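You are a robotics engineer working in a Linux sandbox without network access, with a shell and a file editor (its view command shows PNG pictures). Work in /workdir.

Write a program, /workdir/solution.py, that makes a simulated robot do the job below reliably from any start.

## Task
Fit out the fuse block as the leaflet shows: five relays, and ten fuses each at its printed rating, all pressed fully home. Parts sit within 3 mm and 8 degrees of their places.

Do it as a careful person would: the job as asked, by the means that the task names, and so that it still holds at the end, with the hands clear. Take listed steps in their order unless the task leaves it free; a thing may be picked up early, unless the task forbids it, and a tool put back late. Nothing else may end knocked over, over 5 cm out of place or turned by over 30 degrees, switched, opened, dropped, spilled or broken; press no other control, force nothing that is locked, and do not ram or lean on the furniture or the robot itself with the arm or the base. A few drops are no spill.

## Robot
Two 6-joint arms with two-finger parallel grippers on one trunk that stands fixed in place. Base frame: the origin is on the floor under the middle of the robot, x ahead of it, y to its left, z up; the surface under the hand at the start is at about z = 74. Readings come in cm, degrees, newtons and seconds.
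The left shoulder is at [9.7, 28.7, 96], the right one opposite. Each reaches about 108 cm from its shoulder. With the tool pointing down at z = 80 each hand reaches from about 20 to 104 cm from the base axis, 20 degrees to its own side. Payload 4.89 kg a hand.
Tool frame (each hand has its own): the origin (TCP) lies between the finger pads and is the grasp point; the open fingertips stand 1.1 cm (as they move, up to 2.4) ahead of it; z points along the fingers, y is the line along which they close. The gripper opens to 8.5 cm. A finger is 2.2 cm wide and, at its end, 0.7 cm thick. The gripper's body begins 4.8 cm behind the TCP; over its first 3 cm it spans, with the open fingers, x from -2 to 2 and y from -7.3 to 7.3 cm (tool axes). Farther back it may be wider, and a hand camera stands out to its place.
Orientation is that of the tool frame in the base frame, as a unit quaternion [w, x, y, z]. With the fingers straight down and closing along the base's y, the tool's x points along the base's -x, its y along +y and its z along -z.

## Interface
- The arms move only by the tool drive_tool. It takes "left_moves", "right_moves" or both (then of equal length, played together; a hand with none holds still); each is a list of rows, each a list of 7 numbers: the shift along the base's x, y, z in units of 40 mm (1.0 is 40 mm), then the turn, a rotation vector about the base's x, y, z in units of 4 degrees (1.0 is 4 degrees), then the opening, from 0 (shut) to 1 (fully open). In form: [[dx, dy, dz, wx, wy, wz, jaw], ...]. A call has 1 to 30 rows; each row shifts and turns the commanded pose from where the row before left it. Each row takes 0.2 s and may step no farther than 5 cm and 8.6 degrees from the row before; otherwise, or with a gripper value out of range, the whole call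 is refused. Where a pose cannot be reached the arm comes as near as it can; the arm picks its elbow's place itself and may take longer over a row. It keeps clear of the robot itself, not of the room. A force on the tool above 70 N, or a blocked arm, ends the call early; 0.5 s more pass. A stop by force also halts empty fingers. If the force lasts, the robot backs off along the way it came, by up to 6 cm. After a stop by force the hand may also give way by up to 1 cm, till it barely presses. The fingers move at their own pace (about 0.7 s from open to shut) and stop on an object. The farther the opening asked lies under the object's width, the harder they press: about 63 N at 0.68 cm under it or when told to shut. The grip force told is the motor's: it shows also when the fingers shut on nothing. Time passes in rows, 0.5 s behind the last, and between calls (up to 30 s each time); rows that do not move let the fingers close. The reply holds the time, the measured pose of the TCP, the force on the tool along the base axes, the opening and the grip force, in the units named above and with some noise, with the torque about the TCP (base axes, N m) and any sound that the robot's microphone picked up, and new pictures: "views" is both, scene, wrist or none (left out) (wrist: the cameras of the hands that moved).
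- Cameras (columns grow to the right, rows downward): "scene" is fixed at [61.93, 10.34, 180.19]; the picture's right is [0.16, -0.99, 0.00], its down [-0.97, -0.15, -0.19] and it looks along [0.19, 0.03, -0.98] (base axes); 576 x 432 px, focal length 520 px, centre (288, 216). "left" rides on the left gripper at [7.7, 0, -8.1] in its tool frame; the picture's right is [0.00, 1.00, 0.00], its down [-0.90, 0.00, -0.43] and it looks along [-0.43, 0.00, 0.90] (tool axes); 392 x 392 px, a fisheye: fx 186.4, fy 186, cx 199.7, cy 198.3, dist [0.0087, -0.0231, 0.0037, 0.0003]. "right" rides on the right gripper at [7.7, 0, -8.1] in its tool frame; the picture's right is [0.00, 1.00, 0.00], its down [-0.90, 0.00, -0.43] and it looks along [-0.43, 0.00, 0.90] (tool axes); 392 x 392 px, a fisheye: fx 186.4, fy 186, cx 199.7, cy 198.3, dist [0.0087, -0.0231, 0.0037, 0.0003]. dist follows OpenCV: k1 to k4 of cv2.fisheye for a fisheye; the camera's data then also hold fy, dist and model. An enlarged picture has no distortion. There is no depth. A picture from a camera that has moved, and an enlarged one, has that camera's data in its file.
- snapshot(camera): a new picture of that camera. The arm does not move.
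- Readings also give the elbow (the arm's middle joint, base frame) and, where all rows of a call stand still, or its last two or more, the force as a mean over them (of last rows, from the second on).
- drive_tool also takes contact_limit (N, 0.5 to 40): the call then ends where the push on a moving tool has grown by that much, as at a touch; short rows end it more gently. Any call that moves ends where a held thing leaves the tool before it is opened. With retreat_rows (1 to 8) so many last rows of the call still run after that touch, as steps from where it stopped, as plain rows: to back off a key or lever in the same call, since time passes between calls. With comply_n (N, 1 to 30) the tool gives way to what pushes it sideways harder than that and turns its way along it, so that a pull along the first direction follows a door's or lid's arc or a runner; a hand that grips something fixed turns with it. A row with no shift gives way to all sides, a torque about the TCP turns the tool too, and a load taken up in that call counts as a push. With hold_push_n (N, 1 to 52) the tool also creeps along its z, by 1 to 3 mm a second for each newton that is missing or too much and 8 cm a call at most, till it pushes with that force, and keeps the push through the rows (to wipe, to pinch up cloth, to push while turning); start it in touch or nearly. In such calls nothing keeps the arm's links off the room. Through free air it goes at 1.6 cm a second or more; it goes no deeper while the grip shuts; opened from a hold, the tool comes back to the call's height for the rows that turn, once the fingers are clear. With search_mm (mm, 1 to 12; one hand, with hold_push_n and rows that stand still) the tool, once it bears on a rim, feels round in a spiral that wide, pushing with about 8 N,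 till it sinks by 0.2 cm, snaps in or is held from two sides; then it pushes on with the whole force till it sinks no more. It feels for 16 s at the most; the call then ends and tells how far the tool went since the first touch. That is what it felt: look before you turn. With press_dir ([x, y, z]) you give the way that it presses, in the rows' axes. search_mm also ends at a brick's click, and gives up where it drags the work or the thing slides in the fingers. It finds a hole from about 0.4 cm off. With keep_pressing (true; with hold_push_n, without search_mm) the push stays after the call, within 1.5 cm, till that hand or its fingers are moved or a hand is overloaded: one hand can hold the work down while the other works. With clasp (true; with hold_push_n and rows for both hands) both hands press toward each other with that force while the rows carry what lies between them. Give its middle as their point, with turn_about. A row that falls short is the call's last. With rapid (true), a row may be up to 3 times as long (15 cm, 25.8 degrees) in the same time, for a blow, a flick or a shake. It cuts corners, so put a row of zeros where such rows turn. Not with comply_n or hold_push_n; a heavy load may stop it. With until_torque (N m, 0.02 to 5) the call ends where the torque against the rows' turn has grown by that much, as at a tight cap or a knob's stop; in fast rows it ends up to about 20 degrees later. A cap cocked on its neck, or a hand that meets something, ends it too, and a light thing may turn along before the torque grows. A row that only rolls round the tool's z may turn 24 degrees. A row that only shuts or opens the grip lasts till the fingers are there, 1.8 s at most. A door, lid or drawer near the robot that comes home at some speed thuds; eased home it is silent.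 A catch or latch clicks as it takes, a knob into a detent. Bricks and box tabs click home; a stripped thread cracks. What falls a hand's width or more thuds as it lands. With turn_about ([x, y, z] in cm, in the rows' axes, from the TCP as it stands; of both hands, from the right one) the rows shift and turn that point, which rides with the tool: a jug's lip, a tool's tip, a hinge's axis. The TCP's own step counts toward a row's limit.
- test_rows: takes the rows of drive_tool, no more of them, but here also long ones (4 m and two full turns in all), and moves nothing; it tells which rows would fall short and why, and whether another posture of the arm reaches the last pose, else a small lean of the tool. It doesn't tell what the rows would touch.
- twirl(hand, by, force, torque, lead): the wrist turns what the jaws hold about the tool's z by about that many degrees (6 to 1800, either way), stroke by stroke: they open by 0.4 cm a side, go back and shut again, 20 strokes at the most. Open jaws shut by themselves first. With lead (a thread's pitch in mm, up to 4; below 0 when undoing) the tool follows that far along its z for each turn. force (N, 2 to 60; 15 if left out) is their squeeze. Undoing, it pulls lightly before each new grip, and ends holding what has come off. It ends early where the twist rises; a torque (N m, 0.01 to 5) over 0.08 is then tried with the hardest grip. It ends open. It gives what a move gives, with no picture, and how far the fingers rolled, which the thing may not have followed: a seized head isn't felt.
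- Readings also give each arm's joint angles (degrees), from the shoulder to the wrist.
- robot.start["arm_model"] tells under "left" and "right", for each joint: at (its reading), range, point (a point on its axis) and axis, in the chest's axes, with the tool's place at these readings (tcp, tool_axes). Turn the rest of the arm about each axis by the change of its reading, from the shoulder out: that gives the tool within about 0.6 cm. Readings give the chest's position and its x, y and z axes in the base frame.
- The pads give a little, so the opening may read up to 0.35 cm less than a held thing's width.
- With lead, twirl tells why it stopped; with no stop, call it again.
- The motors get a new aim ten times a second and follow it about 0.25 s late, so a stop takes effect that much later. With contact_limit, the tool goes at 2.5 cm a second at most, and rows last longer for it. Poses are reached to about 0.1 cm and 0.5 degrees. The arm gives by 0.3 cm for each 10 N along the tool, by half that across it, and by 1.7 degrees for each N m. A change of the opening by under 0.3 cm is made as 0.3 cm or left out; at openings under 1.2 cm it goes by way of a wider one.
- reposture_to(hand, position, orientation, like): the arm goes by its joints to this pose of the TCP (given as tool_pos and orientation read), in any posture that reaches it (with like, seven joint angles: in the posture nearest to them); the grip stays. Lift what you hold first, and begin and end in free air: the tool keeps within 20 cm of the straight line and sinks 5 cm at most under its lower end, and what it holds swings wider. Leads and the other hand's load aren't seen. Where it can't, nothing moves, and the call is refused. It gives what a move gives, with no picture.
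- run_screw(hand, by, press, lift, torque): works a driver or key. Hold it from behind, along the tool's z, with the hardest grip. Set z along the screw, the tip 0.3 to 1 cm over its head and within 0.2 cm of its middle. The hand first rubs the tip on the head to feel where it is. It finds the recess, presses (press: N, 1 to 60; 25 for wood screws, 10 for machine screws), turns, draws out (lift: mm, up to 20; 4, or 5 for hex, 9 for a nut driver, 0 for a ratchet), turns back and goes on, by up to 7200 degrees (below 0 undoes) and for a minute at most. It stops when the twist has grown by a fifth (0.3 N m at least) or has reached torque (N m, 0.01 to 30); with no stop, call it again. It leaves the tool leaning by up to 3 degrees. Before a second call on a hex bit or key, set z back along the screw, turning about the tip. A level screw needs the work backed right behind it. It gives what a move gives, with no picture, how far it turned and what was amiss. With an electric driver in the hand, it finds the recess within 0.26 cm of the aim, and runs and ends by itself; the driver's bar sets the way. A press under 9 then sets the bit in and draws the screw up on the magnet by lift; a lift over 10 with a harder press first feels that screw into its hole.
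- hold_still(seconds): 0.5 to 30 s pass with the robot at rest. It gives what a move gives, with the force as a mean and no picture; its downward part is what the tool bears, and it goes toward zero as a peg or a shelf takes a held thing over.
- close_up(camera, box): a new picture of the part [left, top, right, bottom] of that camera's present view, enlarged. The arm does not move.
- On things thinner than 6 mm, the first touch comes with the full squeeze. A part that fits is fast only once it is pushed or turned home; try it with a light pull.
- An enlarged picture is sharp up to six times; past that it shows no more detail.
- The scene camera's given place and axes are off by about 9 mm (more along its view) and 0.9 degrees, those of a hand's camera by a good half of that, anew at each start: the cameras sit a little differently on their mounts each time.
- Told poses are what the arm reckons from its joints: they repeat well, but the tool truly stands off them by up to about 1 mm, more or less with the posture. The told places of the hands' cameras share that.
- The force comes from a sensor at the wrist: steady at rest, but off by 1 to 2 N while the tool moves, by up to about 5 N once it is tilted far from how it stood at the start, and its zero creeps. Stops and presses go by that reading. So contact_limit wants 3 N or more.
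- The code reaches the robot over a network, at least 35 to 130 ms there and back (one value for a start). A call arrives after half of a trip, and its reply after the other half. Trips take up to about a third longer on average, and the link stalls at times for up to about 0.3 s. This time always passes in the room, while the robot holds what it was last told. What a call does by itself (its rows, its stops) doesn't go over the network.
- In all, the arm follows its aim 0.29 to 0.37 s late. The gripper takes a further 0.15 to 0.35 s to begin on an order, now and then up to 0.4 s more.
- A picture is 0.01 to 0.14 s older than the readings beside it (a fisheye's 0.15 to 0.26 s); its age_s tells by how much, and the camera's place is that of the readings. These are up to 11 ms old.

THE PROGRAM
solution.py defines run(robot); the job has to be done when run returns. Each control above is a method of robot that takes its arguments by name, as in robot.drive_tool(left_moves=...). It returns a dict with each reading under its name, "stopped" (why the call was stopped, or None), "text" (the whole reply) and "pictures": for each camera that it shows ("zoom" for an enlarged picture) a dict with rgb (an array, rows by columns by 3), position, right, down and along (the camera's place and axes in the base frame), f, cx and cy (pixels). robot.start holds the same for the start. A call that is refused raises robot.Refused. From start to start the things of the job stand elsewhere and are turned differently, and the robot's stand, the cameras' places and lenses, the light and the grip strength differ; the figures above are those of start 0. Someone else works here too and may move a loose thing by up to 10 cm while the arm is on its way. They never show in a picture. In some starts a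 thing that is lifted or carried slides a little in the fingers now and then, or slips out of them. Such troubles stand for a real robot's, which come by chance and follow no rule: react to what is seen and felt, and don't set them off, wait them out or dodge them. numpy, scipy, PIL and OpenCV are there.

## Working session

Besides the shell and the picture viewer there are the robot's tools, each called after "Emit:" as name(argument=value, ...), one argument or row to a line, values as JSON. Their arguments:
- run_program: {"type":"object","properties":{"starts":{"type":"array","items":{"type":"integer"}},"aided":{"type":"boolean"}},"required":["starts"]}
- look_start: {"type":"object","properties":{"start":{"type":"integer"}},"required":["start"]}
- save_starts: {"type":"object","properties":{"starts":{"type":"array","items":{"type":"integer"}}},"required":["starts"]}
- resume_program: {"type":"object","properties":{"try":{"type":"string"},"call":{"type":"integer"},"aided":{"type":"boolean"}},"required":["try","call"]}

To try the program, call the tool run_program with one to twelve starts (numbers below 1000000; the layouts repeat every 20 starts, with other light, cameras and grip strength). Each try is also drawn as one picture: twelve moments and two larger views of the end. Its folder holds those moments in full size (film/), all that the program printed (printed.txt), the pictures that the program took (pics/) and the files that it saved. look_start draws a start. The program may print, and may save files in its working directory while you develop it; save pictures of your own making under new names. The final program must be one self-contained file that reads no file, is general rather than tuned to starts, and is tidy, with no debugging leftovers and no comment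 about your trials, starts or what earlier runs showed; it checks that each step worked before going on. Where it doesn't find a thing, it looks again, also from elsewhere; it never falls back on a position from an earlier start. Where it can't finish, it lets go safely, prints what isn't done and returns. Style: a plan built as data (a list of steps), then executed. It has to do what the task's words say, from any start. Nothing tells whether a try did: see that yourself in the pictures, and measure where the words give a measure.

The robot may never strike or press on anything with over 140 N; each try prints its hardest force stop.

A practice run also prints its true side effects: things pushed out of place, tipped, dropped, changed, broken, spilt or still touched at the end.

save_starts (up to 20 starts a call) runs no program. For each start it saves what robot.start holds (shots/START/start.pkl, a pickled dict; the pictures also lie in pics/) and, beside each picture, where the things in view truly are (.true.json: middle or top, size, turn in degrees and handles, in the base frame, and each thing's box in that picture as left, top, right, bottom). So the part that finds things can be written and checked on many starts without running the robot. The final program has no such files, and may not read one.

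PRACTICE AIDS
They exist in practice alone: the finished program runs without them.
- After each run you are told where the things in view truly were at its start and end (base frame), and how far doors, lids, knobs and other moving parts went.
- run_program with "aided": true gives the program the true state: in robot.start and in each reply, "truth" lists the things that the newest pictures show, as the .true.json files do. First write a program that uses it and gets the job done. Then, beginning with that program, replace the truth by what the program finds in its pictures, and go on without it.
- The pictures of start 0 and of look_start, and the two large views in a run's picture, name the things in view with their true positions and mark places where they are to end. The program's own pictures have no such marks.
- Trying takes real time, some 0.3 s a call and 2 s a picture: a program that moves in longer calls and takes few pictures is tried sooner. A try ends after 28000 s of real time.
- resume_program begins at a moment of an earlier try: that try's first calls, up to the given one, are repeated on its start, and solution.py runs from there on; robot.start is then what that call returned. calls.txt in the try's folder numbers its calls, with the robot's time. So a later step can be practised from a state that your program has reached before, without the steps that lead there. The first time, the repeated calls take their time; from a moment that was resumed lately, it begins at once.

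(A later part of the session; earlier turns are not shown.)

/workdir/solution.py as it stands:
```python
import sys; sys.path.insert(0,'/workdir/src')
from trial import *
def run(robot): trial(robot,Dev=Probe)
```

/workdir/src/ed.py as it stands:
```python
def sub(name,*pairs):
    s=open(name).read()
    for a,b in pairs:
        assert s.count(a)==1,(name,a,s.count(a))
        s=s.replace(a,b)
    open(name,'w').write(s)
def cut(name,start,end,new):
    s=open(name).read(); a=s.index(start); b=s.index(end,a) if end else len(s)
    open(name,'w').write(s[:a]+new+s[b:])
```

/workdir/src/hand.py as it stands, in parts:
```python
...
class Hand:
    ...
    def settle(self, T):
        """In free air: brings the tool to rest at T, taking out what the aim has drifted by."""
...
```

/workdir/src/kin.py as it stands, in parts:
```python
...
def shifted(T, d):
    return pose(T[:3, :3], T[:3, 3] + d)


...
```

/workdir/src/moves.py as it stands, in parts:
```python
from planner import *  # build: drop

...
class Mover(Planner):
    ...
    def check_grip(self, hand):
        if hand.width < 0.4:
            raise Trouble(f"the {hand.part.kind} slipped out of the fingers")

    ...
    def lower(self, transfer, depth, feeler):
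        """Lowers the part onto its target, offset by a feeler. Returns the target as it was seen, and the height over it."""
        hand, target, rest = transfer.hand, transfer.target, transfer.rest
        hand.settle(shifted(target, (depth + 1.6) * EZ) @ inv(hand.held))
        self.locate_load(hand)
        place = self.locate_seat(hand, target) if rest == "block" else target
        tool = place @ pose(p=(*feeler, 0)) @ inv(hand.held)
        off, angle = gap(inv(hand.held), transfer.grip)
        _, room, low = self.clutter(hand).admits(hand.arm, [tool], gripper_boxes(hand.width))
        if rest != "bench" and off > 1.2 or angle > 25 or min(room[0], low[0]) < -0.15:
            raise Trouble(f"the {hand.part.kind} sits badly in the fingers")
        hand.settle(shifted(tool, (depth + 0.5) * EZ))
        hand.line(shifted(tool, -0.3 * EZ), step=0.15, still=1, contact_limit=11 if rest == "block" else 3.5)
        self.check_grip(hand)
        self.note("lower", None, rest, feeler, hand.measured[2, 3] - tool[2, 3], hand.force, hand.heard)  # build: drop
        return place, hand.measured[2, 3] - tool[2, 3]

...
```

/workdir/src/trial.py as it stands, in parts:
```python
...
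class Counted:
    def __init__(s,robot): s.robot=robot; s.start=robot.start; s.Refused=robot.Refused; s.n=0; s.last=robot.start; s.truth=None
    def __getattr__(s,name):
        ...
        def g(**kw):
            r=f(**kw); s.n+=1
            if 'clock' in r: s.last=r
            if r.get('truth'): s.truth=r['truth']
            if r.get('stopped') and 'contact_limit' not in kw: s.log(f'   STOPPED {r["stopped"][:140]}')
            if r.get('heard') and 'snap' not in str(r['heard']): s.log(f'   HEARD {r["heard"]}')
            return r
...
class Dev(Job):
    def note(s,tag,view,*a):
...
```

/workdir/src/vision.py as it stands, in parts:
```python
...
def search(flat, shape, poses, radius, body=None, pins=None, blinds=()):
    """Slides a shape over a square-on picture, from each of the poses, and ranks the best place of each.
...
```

Emit:
run_program(
  starts=[121,122,124,126,127,134,135,137],
  aided=true,
)

```text
start 121: the program ran to its end; ended at 1571 s after 1028 calls; force stops 0; side effects: none; picture: runs/014_start121/film.png
truly, at the start (base frame, cm): green fuse middle [74.0, 30.5, 76.2], turned -90.0 degrees; red fuse middle [69.0, 30.5, 76.2], turned -90.0 degrees; yellow fuse middle [87.8, 22.7, 74.4], turned 3.0 degrees; blue fuse middle [53.5, 24.4, 74.4], turned 42.0 degrees; orange fuse middle [78.9, 43.9, 74.4], turned 20.0 degrees; yellow fuse middle [57.1, 30.2, 74.4], turned 77.0 degrees; green fuse middle [69.0, 27.9, 76.2], turned -90.0 degrees; orange fuse middle [88.1, 28.0, 74.4], turned -66.0 degrees; blue fuse middle [74.0, 27.9, 76.2], turned -90.0 degrees; red fuse middle [74.0, 33.1, 76.2], turned -90.0 degrees; black relay middle [74.0, -29.2, 76.5], turned -90.0 degrees; blue relay middle [74.3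, -44.4, 75.4], turned -22.0 degrees; round flasher relay middle [69.6, -18.1, 75.5], turned 116.0 degrees; grey relay middle [59.6, -25.1, 75.4], turned -123.0 degrees; black relay middle [50.0, -23.3, 75.4], turned 107.0 degrees; purple fuse middle [69.0, 35.7, 76.2], turned -90.0 degrees
truly, at the end (base frame, cm): green fuse middle [69.3, -3.9, 78.9], turned -90.0 degrees; red fuse middle [69.3, 9.1, 78.9], turned -90.0 degrees; yellow fuse middle [69.3, -1.3, 78.9], turned -90.0 degrees; blue fuse middle [69.3, -9.1, 78.9], turned 90.0 degrees; orange fuse middle [69.3, 1.3, 78.8], turned 90.0 degrees; yellow fuse middle [69.3, 6.5, 78.9], turned -90.0 degrees; green fuse middle [69.3, 11.7, 78.8], turned -90.0 degrees; orange fuse middle [69.3, -6.5, 78.8], turned -90.0 degrees; blue fuse middle [69.3, 3.9, 78.8], turned -90.0 degrees; red fuse middle [69.3, -11.7, 78.8], turned -90.0 degrees; black relay middle [74.9, 10.4, 79.2], turned -90.0 degrees; blue relay middle [74.9, 5.2, 79.2], turned -90.0 degrees; round flasher relay middle [74.9, 0.0, 79.5], turned -91.0 degrees; grey relay middle [74.9, -5.2, 79.2], turned -90.0 degrees; black relay middle [74.9, -10.4, 79.2], turned -90.0 degrees
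Trying anew: the right hand was stopped on its way (stopped in row 11 (right hand): the held thing left the tool; the commanded pose is now the measured one)
Trying anew: the left hand was stopped on its way (stopped in row 16 (left hand): the held thing left the tool; the commanded pose is now the measured one)
All five relays and ten fuses are home.
1028 calls 1480 s real 15 seated 2 troubles

start 122: the program ran to its end; ended at 1546 s after 1013 calls; force stops 1, the hardest at 70 N; side effects: none; picture: runs/014_start122/film.png
truly, at the start (base frame, cm): green fuse middle [74.0, 20.5, 76.2], turned -90.0 degrees; red fuse middle [69.0, 20.5, 76.2], turned -90.0 degrees; yellow fuse middle [88.5, 14.5, 74.4], turned -18.0 degrees; blue fuse middle [60.3, 15.0, 74.4], turned 75.0 degrees; orange fuse middle [88.0, 26.4, 74.4], turned 171.0 degrees; yellow fuse middle [61.1, 30.1, 74.4], turned -52.0 degrees; green fuse middle [61.3, 8.4, 74.4], turned -81.0 degrees; orange fuse middle [74.0, 15.3, 76.2], turned -90.0 degrees; blue fuse middle [74.0, 17.9, 76.2], turned -90.0 degrees; red fuse middle [79.5, 28.2, 74.4], turned -28.0 degrees; black relay middle [74.0, -39.2, 76.5], turned -90.0 degrees; blue relay middle [53.7, -39.7, 75.4], turned 94.0 degrees; round flasher relay middle [81.1, -30.4, 75.5], turned 47.0 degrees; grey relay middle [70.7, -26.5, 75.7], turned -90.0 degrees; black relay middle [69.0, -39.2, 76.5], turned -90.0 degrees; purple fuse middle [69.0, 25.7, 76.2], turned -90.0 degrees
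truly, at the end (base frame, cm): green fuse middle [69.3, 1.7, 78.9], turned -90.0 degrees; red fuse middle [69.3, -0.9, 78.9], turned -90.0 degrees; yellow fuse middle [69.3, -11.3, 78.9], turned -90.0 degrees; blue fuse middle [69.3, -19.1, 78.9], turned 90.0 degrees; orange fuse middle [69.3, -16.5, 78.9], turned 90.0 degrees; yellow fuse middle [69.3, -3.5, 79.0], turned 90.0 degrees; green fuse middle [69.3, -13.9, 78.8], turned -90.0 degrees; orange fuse middle [69.3, -8.7, 78.9], turned -90.0 degrees; blue fuse middle [69.3, -6.1, 78.9], turned -90.0 degrees; red fuse middle [69.3, -21.7, 78.8], turned -90.0 degrees; black relay middle [74.9, 0.4, 79.2], turned -90.0 degrees; blue relay middle [74.9, -4.8, 79.2], turned -90.0 degrees; round flasher relay middle [74.9, -10.0, 79.5], turned -90.0 degrees; grey relay middle [74.9, -15.2, 79.2], turned -90.0 degrees; black relay middle [74.9, -20.4, 79.2], turned -90.0 degrees
Trying anew: the 20 A fuse slipped out of the fingers
All five relays and ten fuses are home.
1013 calls 1459 s real 15 seated 1 troubles

start 124: the program ran to its end; ended at 1802 s after 1141 calls; force stops 1, the hardest at 70 N; side effects: none; picture: runs/014_start124/film.png
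truly, at the start (base frame, cm): green fuse middle [74.0, 35.5, 76.2], turned -90.0 degrees; red fuse middle [56.3, 28.9, 74.4], turned -179.0 degrees; yellow fuse middle [86.4, 25.0, 74.4], turned 113.0 degrees; blue fuse middle [50.0, 27.7, 74.4], turned 90.0 degrees; orange fuse middle [76.9, 50.1, 74.4], turned -170.0 degrees; yellow fuse middle [60.6, 39.0, 74.4], turned -115.0 degrees; green fuse middle [69.0, 32.9, 76.2], turned -90.0 degrees; orange fuse middle [79.9, 16.8, 74.4], turned -87.0 degrees; blue fuse middle [74.0, 32.9, 76.2], turned -90.0 degrees; red fuse middle [81.4, 39.0, 74.4], turned 129.0 degrees; black relay middle [90.7, -28.0, 75.4], turned -16.0 degrees; blue relay middle [71.3, -34.6, 75.8], turned -115.0 degrees; round flasher relay middle [78.4, -19.2, 75.5], turned 69.0 degrees; grey relay middle [61.1, -13.7, 75.4], turned -141.0 degrees; black relay middle [60.1, -26.6, 75.4], turned -78.0 degrees; purple fuse middle [69.0, 40.7, 76.2], turned -90.0 degrees
truly, at the end (base frame, cm): green fuse middle [69.3, 1.1, 78.8], turned -90.0 degrees; red fuse middle [69.3, -6.7, 78.9], turned -90.0 degrees; yellow fuse middle [69.3, 3.7, 78.8], turned 90.0 degrees; blue fuse middle [69.3, -4.1, 79.0], turned 90.0 degrees; orange fuse middle [69.3, 6.3, 78.8], turned 90.0 degrees; yellow fuse middle [69.3, 11.5, 78.9], turned -90.0 degrees; green fuse middle [69.3, 16.7, 78.9], turned -90.0 degrees; orange fuse middle [69.3, -1.5, 78.8], turned -90.0 degrees; blue fuse middle [69.3, 8.9, 78.9], turned -90.0 degrees; red fuse middle [69.3, 14.1, 78.9], turned 90.0 degrees; black relay middle [74.9, -5.4, 79.2], turned -90.0 degrees; blue relay middle [74.9, 10.2, 79.2], turned -90.0 degrees; round flasher relay middle [74.9, 5.0,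 79.5], turned -90.0 degrees; grey relay middle [74.9, -0.2, 79.2], turned -90.0 degrees; black relay middle [74.9, 15.4, 79.2], turned -90.0 degrees
Trying anew: the blue relay is no longer where it was
All five relays and ten fuses are home.
1141 calls 1645 s real 15 seated 1 troubles

start 126: the program ran to its end; ended at 1655 s after 1028 calls; force stops 0; side effects: none; picture: runs/014_start126/film.png
truly, at the start (base frame, cm): green fuse middle [85.2, 21.9, 74.4], turned 140.0 degrees; red fuse middle [69.0, 15.5, 76.2], turned -90.0 degrees; yellow fuse middle [71.6, 2.0, 74.6], turned 90.0 degrees; blue fuse middle [69.0, 10.3, 76.2], turned -90.0 degrees; orange fuse middle [91.8, 21.4, 74.4], turned -49.0 degrees; yellow fuse middle [69.0, 18.1, 76.2], turned -90.0 degrees; green fuse middle [69.0, 12.9, 76.2], turned -90.0 degrees; orange fuse middle [82.0, -1.7, 74.4], turned -144.0 degrees; blue fuse middle [84.9, 7.9, 74.4], turned 174.0 degrees; red fuse middle [74.0, 18.1, 76.2], turned -90.0 degrees; black relay middle [74.0, -44.2, 76.5], turned -90.0 degrees; blue relay middle [58.8, -48.4, 75.4], turned 13.0 degrees; round flasher relay middle [74.2, -33.8, 75.5], turned 108.0 degrees; grey relay middle [58.2, -29.7, 75.4], turned 131.0 degrees; black relay middle [54.7, -37.2, 75.4], turned 133.0 degrees; purple fuse middle [69.0, 20.7, 76.2], turned -90.0 degrees
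truly, at the end (base frame, cm): green fuse middle [69.3, -18.9, 78.8], turned 90.0 degrees; red fuse middle [69.3, -5.9, 78.9], turned -90.0 degrees; yellow fuse middle [69.3, -16.3, 78.8], turned -90.0 degrees; blue fuse middle [69.3, -11.1, 78.8], turned -90.0 degrees; orange fuse middle [69.3, -13.7, 78.9], turned 90.0 degrees; yellow fuse middle [69.3, -8.5, 78.8], turned -90.0 degrees; green fuse middle [69.3, -3.3, 78.8], turned -90.0 degrees; orange fuse middle [69.3, -21.5, 78.8], turned -90.0 degrees; blue fuse middle [69.3, -24.1, 78.8], turned -90.0 degrees; red fuse middle [69.3, -26.7, 78.9], turned 90.0 degrees; black relay middle [74.9, -4.6, 79.2], turned -89.0 degrees; blue relay middle [74.9, -9.8, 79.2], turned -90.0 degrees; round flasher relay middle [74.9, -15.0, 79.6], turned -91.0 degrees; grey relay middle [74.9, -20.2, 79.2], turned -90.0 degrees; black relay middle [74.9, -25.4, 79.2], turned -90.0 degrees
All five relays and ten fuses are home.
1028 calls 1517 s real 15 seated 0 troubles

start 127: the program ran to its end; ended at 1663 s after 1021 calls; force stops 0; side effects: none; picture: runs/014_start127/film.png
truly, at the start (base frame, cm): green fuse middle [95.6, 28.4, 74.4], turned 18.0 degrees; red fuse middle [79.0, 30.5, 76.2], turned -90.0 degrees; yellow fuse middle [92.8, 12.1, 74.4], turned 175.0 degrees; blue fuse middle [79.0, 25.3, 76.2], turned -90.0 degrees; orange fuse middle [94.1, 37.5, 74.4], turned -36.0 degrees; yellow fuse middle [79.0, 33.1, 76.2], turned -90.0 degrees; green fuse middle [79.0, 27.9, 76.2], turned -90.0 degrees; orange fuse middle [84.4, 18.5, 74.5], turned 44.0 degrees; blue fuse middle [92.3, 20.7, 74.4], turned -100.0 degrees; red fuse middle [88.8, 29.3, 74.4], turned 89.0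 degrees; black relay middle [94.4, -31.6, 75.4], turned 85.0 degrees; blue relay middle [68.4, -31.9, 75.4], turned -95.0 degrees; round flasher relay middle [94.3, -23.5, 75.5], turned -2.0 degrees; grey relay middle [83.0, -20.0, 75.7], turned 89.0 degrees; black relay middle [79.0, -29.2, 76.5], turned -90.0 degrees; purple fuse middle [79.0, 35.7, 76.2], turned -90.0 degrees
truly, at the end (base frame, cm): green fuse middle [79.3, -3.9, 78.9], turned 90.0 degrees; red fuse middle [79.3, 9.1, 78.9], turned -90.0 degrees; yellow fuse middle [79.3, -1.3, 78.9], turned -90.0 degrees; blue fuse middle [79.3, 3.9, 78.8], turned -90.0 degrees; orange fuse middle [79.3, 1.3, 78.9], turned -90.0 degrees; yellow fuse middle [79.3, 6.5, 78.9], turned -90.0 degrees; green fuse middle [79.3, 11.7, 78.9], turned -90.0 degrees; orange fuse middle [79.3, -6.5, 78.8], turned 90.0 degrees; blue fuse middle [79.3, -9.1, 78.8], turned -90.0 degrees; red fuse middle [79.3, -11.7, 78.8], turned 90.0 degrees; black relay middle [84.9, -10.4, 79.2], turned -90.0 degrees; blue relay middle [84.9, 5.2, 79.2], turned -90.0 degrees; round flasher relay middle [84.9, 0.0, 79.5], turned -90.0 degrees; grey relay middle [84.9, -5.2, 79.2], turned -90.0 degrees; black relay middle [84.9, 10.4, 79.2], turned -90.0 degrees
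All five relays and ten fuses are home.
1021 calls 1497 s real 15 seated 0 troubles

start 134: the program ran to its end; ended at 1566 s after 1013 calls; force stops 0; side effects: none; picture: runs/014_start134/film.png
truly, at the start (base frame, cm): green fuse middle [74.0, 25.5, 76.2], turned -90.0 degrees; red fuse middle [69.0, 25.5, 76.2], turned -90.0 degrees; yellow fuse middle [74.0, 17.7, 76.2], turned -90.0 degrees; blue fuse middle [69.0, 20.3, 76.2], turned -90.0 degrees; orange fuse middle [91.7, 20.8, 74.4], turned -143.0 degrees; yellow fuse middle [61.8, 34.7, 74.4], turned 66.0 degrees; green fuse middle [59.8, 13.6, 74.4], turned 141.0 degrees; orange fuse middle [74.0, 20.3, 76.2], turned -90.0 degrees; blue fuse middle [83.9, 20.0, 74.4], turned 17.0 degrees; red fuse middle [79.4, 38.6, 74.4], turned -160.0 degrees; black relay middle [74.0, -34.2, 76.5], turned -90.0 degrees; blue relay middle [57.6, -39.4, 75.4], turned -94.0 degrees; round flasher relay middle [83.1, -27.6, 75.5], turned 107.0 degrees; grey relay middle [61.9, -23.3, 75.4], turned 36.0 degrees; black relay middle [69.0, -34.2, 76.5], turned -90.0 degrees; purple fuse middle [69.0, 30.7, 76.2], turned -90.0 degrees
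truly, at the end (base frame, cm): green fuse middle [69.3, 6.7, 78.8], turned -90.0 degrees; red fuse middle [69.3, 4.1, 78.8], turned -90.0 degrees; yellow fuse middle [69.3, 1.5, 78.9], turned -90.0 degrees; blue fuse middle [69.3, -1.1, 78.9], turned -90.0 degrees; orange fuse middle [69.3, -11.5, 78.9], turned 90.0 degrees; yellow fuse middle [69.3, -6.3, 78.9], turned 90.0 degrees; green fuse middle [69.3, -8.9, 78.8], turned 90.0 degrees; orange fuse middle [69.3, -3.7, 78.9], turned -90.0 degrees; blue fuse middle [69.3, -14.1, 78.8], turned 90.0 degrees; red fuse middle [69.3, -16.7, 78.8], turned 90.0 degrees; black relay middle [74.9, 5.4, 79.2], turned -90.0 degrees; blue relay middle [74.9, 0.2, 79.2], turned -90.0 degrees; round flasher relay middle [74.9, -5.0, 79.5], turned -90.0 degrees; grey relay middle [74.9, -10.2, 79.2], turned -90.0 degrees; black relay middle [74.9, -15.4, 79.2], turned -90.0 degrees
Trying anew: the flasher slipped out of the fingers
All five relays and ten fuses are home.
1013 calls 1437 s real 15 seated 1 troubles

start 135: the program ran to its end; ended at 1580 s after 1042 calls; force stops 0; side effects: none; picture: runs/014_start135/film.png
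truly, at the start (base frame, cm): green fuse middle [84.0, 30.5, 76.2], turned -90.0 degrees; red fuse middle [62.7, 17.0, 74.4], turned -82.0 degrees; yellow fuse middle [84.0, 22.7, 76.2], turned -90.0 degrees; blue fuse middle [79.0, 25.3, 76.2], turned -90.0 degrees; orange fuse middle [84.1, 44.9, 74.4], turned 139.0 degrees; yellow fuse middle [71.1, 41.0, 74.4], turned 20.0 degrees; green fuse middle [69.3, 27.7, 74.4], turned 66.0 degrees; orange fuse middle [91.8, 20.3, 74.4], turned -147.0 degrees; blue fuse middle [84.0, 27.9, 76.2], turned -90.0 degrees; red fuse middle [87.9, 36.1, 74.4], turned -117.0 degrees; black relay middle [93.2, -24.8, 75.4], turned 107.0 degrees; blue relay middle [69.3, -26.2, 75.4], turned -14.0 degrees; round flasher relay middle [89.6, -17.9, 75.5], turned 33.0 degrees; grey relay middle [76.6, -18.7, 75.4], turned -116.0 degrees; black relay middle [79.0, -29.2, 76.5], turned -90.0 degrees; purple fuse middle [79.0, 35.7, 76.2], turned -90.0 degrees
truly, at the end (base frame, cm): green fuse middle [79.3, 11.7, 78.9], turned -90.0 degrees; red fuse middle [79.3, 9.1, 78.8], turned -90.0 degrees; yellow fuse middle [79.3, 6.5, 78.8], turned -90.0 degrees; blue fuse middle [79.3, -9.1, 78.9], turned -90.0 degrees; orange fuse middle [79.3, -6.5, 78.8], turned 90.0 degrees; yellow fuse middle [79.3, -1.3, 78.8], turned 90.0 degrees; green fuse middle [79.3, -3.9, 78.8], turned 90.0 degrees; orange fuse middle [79.3, 1.3, 78.9], turned -90.0 degrees; blue fuse middle [79.3, 3.9, 78.9], turned -90.0 degrees; red fuse middle [79.3, -11.7, 78.9], turned -90.0 degrees; black relay middle [84.9, -10.4, 79.2], turned -90.0 degrees; blue relay middle [84.9, 5.2, 79.2], turned -90.0 degrees; round flasher relay middle [84.9, 0.0, 79.5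], turned -91.0 degrees; grey relay middle [84.9, -5.2, 79.2], turned -90.0 degrees; black relay middle [84.9, 10.4, 79.2], turned -90.0 degrees
All five relays and ten fuses are home.
1042 calls 1453 s real 15 seated 0 troubles

start 137: the program ran to its end; ended at 1651 s after 1074 calls; force stops 0; side effects: none; picture: runs/014_start137/film.png
truly, at the start (base frame, cm): green fuse middle [80.8, 27.0, 74.4], turned -5.0 degrees; red fuse middle [53.4, 21.9, 74.4], turned 166.0 degrees; yellow fuse middle [86.5, 14.3, 74.4], turned 86.0 degrees; blue fuse middle [64.0, 20.3, 76.2], turned -90.0 degrees; orange fuse middle [86.4, 20.9, 74.4], turned 9.0 degrees; yellow fuse middle [64.0, 28.1, 76.2], turned -90.0 degrees; green fuse middle [64.0, 22.9, 76.2], turned -90.0 degrees; orange fuse middle [76.0, 12.4, 74.4], turned 73.0 degrees; blue fuse middle [80.3, 21.0, 74.4], turned -109.0 degrees; red fuse middle [69.0, 28.1, 76.2], turned -90.0 degrees; black relay middle [73.8, -45.6, 75.4], turned 66.0 degrees; blue relay middle [62.7, -50.8, 75.4], turned 161.0 degrees; round flasher relay middle [69.0, -29.2, 76.8], turned -90.0 degrees; grey relay middle [56.9, -30.7, 75.4], turned -76.0 degrees; black relay middle [51.4, -28.2, 75.4], turned 1.0 degrees; purple fuse middle [64.0, 30.7, 76.2], turned -90.0 degrees
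truly, at the end (base frame, cm): green fuse middle [64.3, -8.9, 78.9], turned -90.0 degrees; red fuse middle [64.3, -16.7, 78.8], turned 90.0 degrees; yellow fuse middle [64.3, -6.3, 78.8], turned 90.0 degrees; blue fuse middle [64.3, -1.1, 78.8], turned -90.0 degrees; orange fuse middle [64.3, -3.7, 78.8], turned -90.0 degrees; yellow fuse middle [64.3, 1.5, 78.8], turned -90.0 degrees; green fuse middle [64.3, 6.7, 78.9], turned -90.0 degrees; orange fuse middle [64.3, -11.5, 78.8], turned 90.0 degrees; blue fuse middle [64.3, -14.1, 78.8], turned -90.0 degrees; red fuse middle [64.3, 4.1, 78.8], turned -90.0 degrees; black relay middle [69.9, -15.4, 79.2], turned -90.0 degrees; blue relay middle [69.9, 0.2, 79.2], turned -90.0 degrees; round flasher relay middle [69.9, -5.0, 79.5], turned -91.0 degrees; grey relay middle [69.9, -10.2, 79.2], turned -90.0 degrees; black relay middle [69.9, 5.4, 79.2], turned -90.0 degrees
Trying anew: the right hand was stopped on its way (stopped in row 12 (right hand): the held thing left the tool; the commanded pose is now the measured one)
All five relays and ten fuses are home.
1074 calls 1514 s real 15 seated 1 troubles
```

```bash
cd /workdir; grep -B4 -A3 "STOPPED.*force\|STOPPED.* N" runs/014_*/log.txt | sed 's/runs\///; s/\/log.txt//' | cut -c1-170; echo; grep -h -A1 "LEFT PROUD" runs/014_*/log.txt | grep press | cut -c1-60 | grep -v snap; python - <<'EOF'
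import glob,re,collections
neg=collections.defaultdict(list); pos=collections.defaultdict(list)
for f in glob.glob('runs/014_*/log.txt'):
    empty=False
    for l in open(f):
        if 'EMPTY' in l: empty=True
        if ' END' in l: empty=False
        m=re.search(r'inspect (.*) ([\d.]+) d=\[(.*)\]',l)
        if m: (neg if empty else pos)[m[1]].append((float(m[2]),float(m[3].split(',')[2])))
for k in sorted(pos): print(k,'NEG',[x[0] for x in sorted(neg[k])[::-1][:4]],'POS',sorted(pos[k])[:5])
print(sorted(x[1] for v in pos.values() for x in v if .08<x[1]<.4))
EOF
```

```text
014_start124- 344  load 0.89 d=[-0.0, -0.0, 0.0] r=-0.0
014_start124- 345  seat 0.97 d=[0.0, -0.01, 0.0]
014_start124- 349  lower block (0, 0) h=0.61 F[0.8, -1.1, 0.2] 
014_start124- 349 LEFT PROUD
014_start124: 364    STOPPED stopped in row 2 (right hand): the force on the tool passed its limit at 70 N (the readings are from after the stop); the commanded pose is 
014_start124- 364   press h=-0.02 F[0.0, -1.4, 3.9] snap
014_start124- 366   cost 30.2
014_start124- 371  relook black relay 3.68 d=[-0.01, -0.02, -0.0] 0.1

20 A fuse NEG [0.0, 0.0, 0.0, 0.0] POS [(3.18, -0.01), (3.21, 0.0), (3.24, 0.0), (3.24, 0.07), (3.25, -0.01)]
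30 A fuse NEG [0.0, 0.0, 0.0, 0.0] POS [(2.81, 0.62), (2.85, -0.02), (2.88, 0.61), (2.9, -0.03), (2.91, -0.0)]
40 A fuse NEG [0.0, 0.0, 0.0, 0.0] POS [(2.91, 0.02), (2.93, 0.01), (2.95, -0.01), (2.97, 0.02), (2.99, 0.0)]
50 A fuse NEG [0.0, 0.0, 0.0] POS [(3.01, 0.01), (3.09, -0.01), (3.12, 0.01), (3.13, 0.68), (3.14, 0.0)]
60 A fuse NEG [0.0, 0.0, 0.0, 0.0] POS [(2.98, 0.01), (2.99, 0.0), (3.02, -0.01), (3.03, -0.0), (3.03, 0.02)]
black relay NEG [0.99, 0.97, 0.88, 0.87] POS [(2.8, -0.02), (2.82, 0.02), (2.83, 0.01), (2.91, 0.03), (2.94, 0.0)]
blue relay NEG [0.0, 0.0, 0.0, 0.0] POS [(3.71, 0.01), (3.79, 0.0), (3.79, 0.01), (3.84, 0.01), (3.84, 0.02)]
flasher NEG [0.75, 0.73, 0.72, 0.7] POS [(2.79, 0.01), (2.85, 0.07), (2.89, 0.01), (2.91, 0.04), (2.91, 0.04)]
grey relay NEG [0.91, 0.72, 0.67, 0.58] POS [(2.86, 0.05), (2.94, 0.0), (2.95, 0.03), (2.96, 0.0), (2.96, 0.01)]
[]
```

```bash
cd /workdir; grep -h "gripped" runs/014_*/log.txt | awk '{print $3, $NF, $(NF-1)}' | sort -n | head -14; grep -hc AGAIN runs/014_*/log.txt; grep -h "lower" runs/014_*/log.txt | grep -v "(0, 0)" | cut -c1-80; grep -h "press" runs/014_*/log.txt | grep -v snap; grep -B8 -A10 "TROUBLE" runs/014_start12[24]/log.txt | sed 's/runs\///; s/\/log.txt//' | cut -c1-130
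```

```text
0.37 AGAIN 1.00
0.54 0.77 shown
0.56 0.97 shown
0.60 1.00 shown
0.61 1.00 shown
0.62 0.77 shown
0.64 1.00 shown
0.64 1.00 shown
0.64 1.00 shown
0.65 1.00 shown
0.65 1.00 shown
0.65 1.00 shown
0.66 0.78 shown
0.66 1.00 shown
0
0
1
0
0
0
0
0
 576  lower holder (0, 0.17) h=0.03 F[0.0, -1.4, 0.8] 
 634  lower block (0, 0.17) h=1.25 F[-0.1, -0.4, 1.4] 
014_start122- 602   press h=0.10 F[-2.4, 2.4, 11.0] snap
014_start122- 605   cost 28.6
014_start122- 610  relook 20 A fuse 3.14 d=[-0.08, 0.04, -0.05] 0.2
014_start122- 610 TRANSFER 20 A fuse bench>holder left w2.92 o4.22 lean 40>50 at [-2.5, 33.1, -2.7]
014_start122- 616  grip 2.92 2.92 F[2.7, 0.8, 1.1]
014_start122- 617  gripped 0.79 d=[0.07, -0.04, -0.0] r=1.9 shown 1.00
014_start122- 623  load 0.82 d=[0.0, 0.01, 0.01] r=0.3
014_start122- 624    STOPPED stopped in row 2 (left hand): the held thing left the tool; the commanded pose is now the measured on
014_start122: 627 TROUBLE the 20 A fuse slipped out of the fingers
014_start122- 631 identify 20 A fuse 3.32 [-2.7, 33.2, -2.2]
014_start122- 631 identify 70 A fuse 2.53 [-2.6, 22.7, -2.2]
014_start122- 631 identify 100 A fuse 2.66 [-2.6, 35.7, -2.2]
014_start122- 631   cost 8.6
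014_start122- 636  relook 20 A fuse 3.04 d=[0.08, 0.03, -0.0] 0.6
014_start122- 636 TRANSFER 20 A fuse holder>block left w2.92 o4.22 lean 0>0 at [-2.2, -1.3, 0.0]
014_start122- 642  grip 2.92 2.92 F[0.2, 0.1, 0.1]
014_start122- 643  gripped 0.76 d=[-0.01, -0.04, -0.02] r=-0.7 shown 0.76
014_start122- 649  load 0.91 d=[0.0, 0.0, -0.0] r=0.2
014_start122- 650  seat 0.98 d=[0.02, 0.02, -0.03]
--
014_start124- 435  grip 2.8 2.81 F[0.9, -0.6, 0.3]
014_start124- 436  gripped 0.76 d=[0.0, 0.01, 0.01] r=0.2 shown 1.00
014_start124- 442  load 0.82 d=[0.0, 0.0, -0.01] r=0.0
014_start124- 443  seat 0.95 d=[-0.01, -0.03, -0.01]
014_start124- 447  lower block (0, 0) h=0.59 F[1.7, -1.0, -4.3] 
014_start124- 452   press h=-0.00 F[-3.2, -2.9, 21.8] snap
014_start124- 455   cost 27.9
014_start124- 460  relook blue relay 0.00 d=[0.0, 0.0, 0.0] 0.0
014_start124: 460 TROUBLE the blue relay is no longer where it was
014_start124- 468 identify blue relay 4.07 [-8.4, -43.3, -3.0]
014_start124- 468   cost 18.5
014_start124- 472  relook blue relay 4.08 d=[-0.0, -0.03, 0.01] 0.3
014_start124- 472 TRANSFER blue relay bench>bench right w2.8 o4.10 lean 45>45 at [-14.0, -35.0, -3.3]
014_start124- 475  grip 2.8 2.81 F[-0.1, -1.6, 3.2]
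014_start124- 476  gripped 0.97 d=[0.01, 0.01, 0.01] r=-0.2 shown 1.00
014_start124- 480  load 0.84 d=[-0.0, 0.0, -0.0] r=-0.0
014_start124- 484  lower bench (0, 0) h=-0.03 F[1.4, 1.3, -0.8] 
014_start124- 486   cost 6.9
014_start124- 486 EMPTY blue relay
```

```bash
cd /workdir; cat runs/014_start122/printed.txt | head; grep -n "F\[" runs/014_start122/log.txt | awk -F'F\\[' '{split($2,a,/[],]/); if (a[1]^2+a[2]^2+a[3]^2>40*40 || ($0 ~ /lower|grip/ && a[1]^2+a[2]^2+a[3]^2>25)) print}' | cut -c1-100; grep -n "STOPPED\|HEARD" runs/014_start122/log.txt | cut -c1-200; grep -v "drive_tool$\|close_up$\|snapshot$" runs/014_start122/calls.txt | head; grep -h "LEFT PROUD" -A1 runs/014_*/log.txt | grep press | sort -t, -k3 -n | tail -12
```

```text
Trying anew: the 20 A fuse slipped out of the fingers
All five relays and ten fuses are home.
1013 calls 1459 s real 15 seated 1 troubles
79: 278   press h=-0.03 F[-6.9, -2.8, 54.5] snap
206: 624    STOPPED stopped in row 2 (left hand): the held thing left the tool; the commanded pose is now the measured one
 598   press h=-0.01 F[-1.3, 1.3, 18.2] snap
 922   press h=-0.04 F[-1.5, 3.1, 19.0] snap
 580   press h=-0.07 F[-1.8, -0.5, 19.3] snap
1061   press h=-0.01 F[-1.9, 1.7, 19.6] snap
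 930   press h=-0.12 F[-1.1, 4.3, 20.5] snap
 558   press h=-0.08 F[-2.4, 0.4, 21.3] snap
 317   press h=-0.03 F[-3.7, -1.3, 28.9] snap
 315   press h=0.02 F[-2.6, 0.5, 33.6] snap
 271   press h=0.01 F[-3.0, -3.6, 36.8] snap
 304   press h=-0.03 F[-6.7, -3.3, 38.5] snap
 296   press h=-0.06 F[-5.2, -2.1, 47.7] snap
 278   press h=-0.03 F[-6.9, -2.8, 54.5] snap
```

```bash
cd /workdir/src; cat > /tmp/e4.py <<'EOF'
import sys; sys.path.insert(0,'/workdir/src')
from ed import *
sub('trial.py',("if r.get('stopped') and 'contact_limit' not in kw:","if r.get('stopped') and ('contact_limit' not in kw or 'limit at' in r['stopped'] or 'left the tool' in r['stopped']):"))
sub('moves.py',('''        hand.settle(shifted(tool, (depth + 0.5) * EZ))
''','''        hand.settle(shifted(tool, (depth + 0.5) * EZ))
        self.check_grip(hand)
'''))
EOF
python /tmp/e4.py; cd ..; cat > build.py <<'EOF'
"""joins src/ modules into final.py (copy that to solution.py)"""
import re,ast
HEAD='''"""Fits out the fuse block: five relays, then ten fuses, each pressed home in its place.

The hand cameras are first calibrated on the block's slots, and then look over the racks and the bench for the
parts. A part that lies on its side is stood up (in a rack or on the bench) and gripped anew, from above. Each
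move is checked by sight and touch, and a part that is moved or dropped is looked for again. Lengths are in cm.
"""
'''
out=[HEAD]
for m in 'kin shapes vision hand reach parts bench stock planner moves job'.split():
    text=''.join(l for l in open(f'src/{m}.py') if not l.rstrip().endswith('# build: drop')).strip('\n')
    out.append(text+'\n\n')
s='\n'.join(out).rstrip('\n')+'\n'
s=re.sub(r'\n{4,}','\n\n\n',s); open('final.py','w').write(s)
tree=ast.parse(s); words=re.findall(r'\w+',s)
names=[t.id for n in tree.body if isinstance(n,ast.Assign) for x in n.targets for t in ast.walk(x) if isinstance(t,ast.Name)]+[n.name for n in ast.walk(tree) if isinstance(n,(ast.FunctionDef,ast.ClassDef))]
print('unused',[n for n in names if words.count(n)<2],'twice',[n for n in set(names) if names.count(n)>1 and n!='__init__'])
L=s.split('\n'); print(len(L),'lines;',sum(len(l)>130 for l in L),'over 130; note' ,s.count('.note('))
EOF
python build.py; python -m pyflakes final.py 2>&1 | head; python -m black --version 2>&1 | head -1; python -c "import final"; cp final.py solution.py
```

```text
unused ['HOLDER', 'TRAY', 'run'] twice ['boxes', 'LABELS']
2023 lines; 23 over 130; note 0
python3.13: No module named pyflakes
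python3.13: No module named black
```

```bash
cd /workdir; sed -i '/^HOLDER = Shape/d; /^TRAY = Shape/d' src/shapes.py; python build.py; for m in kin shapes vision hand reach parts bench stock planner moves job; do awk -v m=$m 'length>128 && !/build: drop/{print m":"NR": "$0}' src/$m.py; done
```

```text
unused ['run'] twice ['LABELS', 'boxes']
2021 lines; 21 over 130; note 0
vision:199:         window = cv2.copyMakeBorder(maps, slide, slide, slide, slide, cv2.BORDER_CONSTANT)[y:y + h + 2 * slide, x:x + w + 2 * slide]
parts:13: KINDS = {"20 A fuse": (FUSE, "yellow", "neutral"), "30 A fuse": (FUSE, "green", "neutral"), "40 A fuse": (FUSE, "orange", "neutral"),
parts:15:          "100 A fuse": (FUSE, "purple", "neutral"), "black relay": (CUBE, "black", "brass"), "blue relay": (CUBE, "blue", "brass"),
parts:82:     possible = (found for found in search(flat, shape, poses, radius, *telling) if solids.distance(apply(found[1], corners)).min() > -0.7)
parts:101:         page[up:down, left:right] = cv2.resize(glyphs[y:y + h, x:x + w], (right - left, down - up), interpolation=cv2.INTER_AREA)
bench:176:             _, leaflet = search(flat, LEAFLET_FOOT, turned(leaflet, yaws), radius, 2 * unlike_wood, blinds=self.fixture_boxes())[0]
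bench:216:             self.go_to_cheapest(hand, tools, 3 - np.einsum("nij,ij->n", tools[:, :3, :3], wanted) + np.linspace(0, 0.01, len(tools)))
bench:221:                 block, score = fit_pose(view, self.block_shape, block, (0.5, 0.5, 0.8, 1, 1, 1), reach=reach, frame=pose(p=point))
stock:11: FAR_LOOKOUTS = [(-24, 0), (7, 0)] + [(x, side * y) for side in (1, -1) for x, y in ((-3, 24), (-25, 24), (-18, 54), (4, 54), (21, 36))]
stock:41:         return [box for part in self.parts if part is not skip and np.linalg.norm(part.middle - point) < 9 for box in part.boxes()]
stock:121:                     results += self.best_match(hand, view, [guesses(kind, LEANING, apply(T, shape.middle), [level])], 1.3, LOOSE)
stock:142:         _, _, stats, middles = cv2.connectedComponentsWithStats(cv2.morphologyEx(strange, cv2.MORPH_CLOSE, np.ones((7, 7), np.uint8)))
planner:92:                 columns = np.full(len(costs), width), width + np.array(MARGINS)[tight.argmin(0)], tools[usable], grips[usable], q[usable], costs
planner:136:         costs = np.linalg.norm(points - T[:3, 3], axis=1) / 15 + np.maximum(0, 9 - clear) / 2 + (points[:, 0] < self.block[0, 3] - 26)
planner:145:             turns = [rot(EZ, yaw) @ LYING @ rot(EZ, roll) for yaw in range(0, 360, 15) for roll in range(0, 360, 180 if shape is FUSE else 90)]
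planner:171:             cost = self.shunning_cost(tools) + (hand is not self.working) + 0.01 * np.abs(hand.arm.ik(tools)[0] - hand.joints).max(1)
planner:173:                 cost += posture_cost(hand.arm, ends, "block")[0] + crowding_cost(self.clutter(hand, [part]), hand.arm, ends, gripper_boxes(0))
planner:183:         ways = apply(part.T, part.shape.corners[::4])[None, None] + shifts[:, None, None] * np.array([0.2, 0.5, 1])[:, None, None]
moves:46:         merit, T = match(view, hand.wood, part.kind, [part.T], 0.5, spread, self.fixture_boxes(), self.boxes_near(part.middle, part))
moves:67:             again = self.transfers(part, part.T, [(transfer.target, transfer.rest, 0)], transfer) if off < 0.8 and angle < 12 else []
moves:106:         """Learns how a part sits in the fingers and how it looks there. Tells whether the boxes around it left enough in sight."""
moves:231:         roomy = [margin for margin in MARGINS if clutter.room(hand.measured[None], gripper_boxes(hand.width + margin, hand.width))[0][0] > 0.15]
job:66:                        for x in np.linspace(-0.65, 0.65, int(long / 2)) * long for y in np.linspace(-1, 1, int(wide / 2)) * wide), key=away)
job:159:             merit, T = match(view, hand.wood, part.kind, guesses, 0.1, SEATED, self.fixture_boxes(), self.boxes_near(part.middle, part))
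job:206:     get_ready = [("find_block",), ("place_block", "right"), ("find_leaflet", "right"), ("calibrate_both",), ("find_leaflet", "left"), ("survey",)]
```

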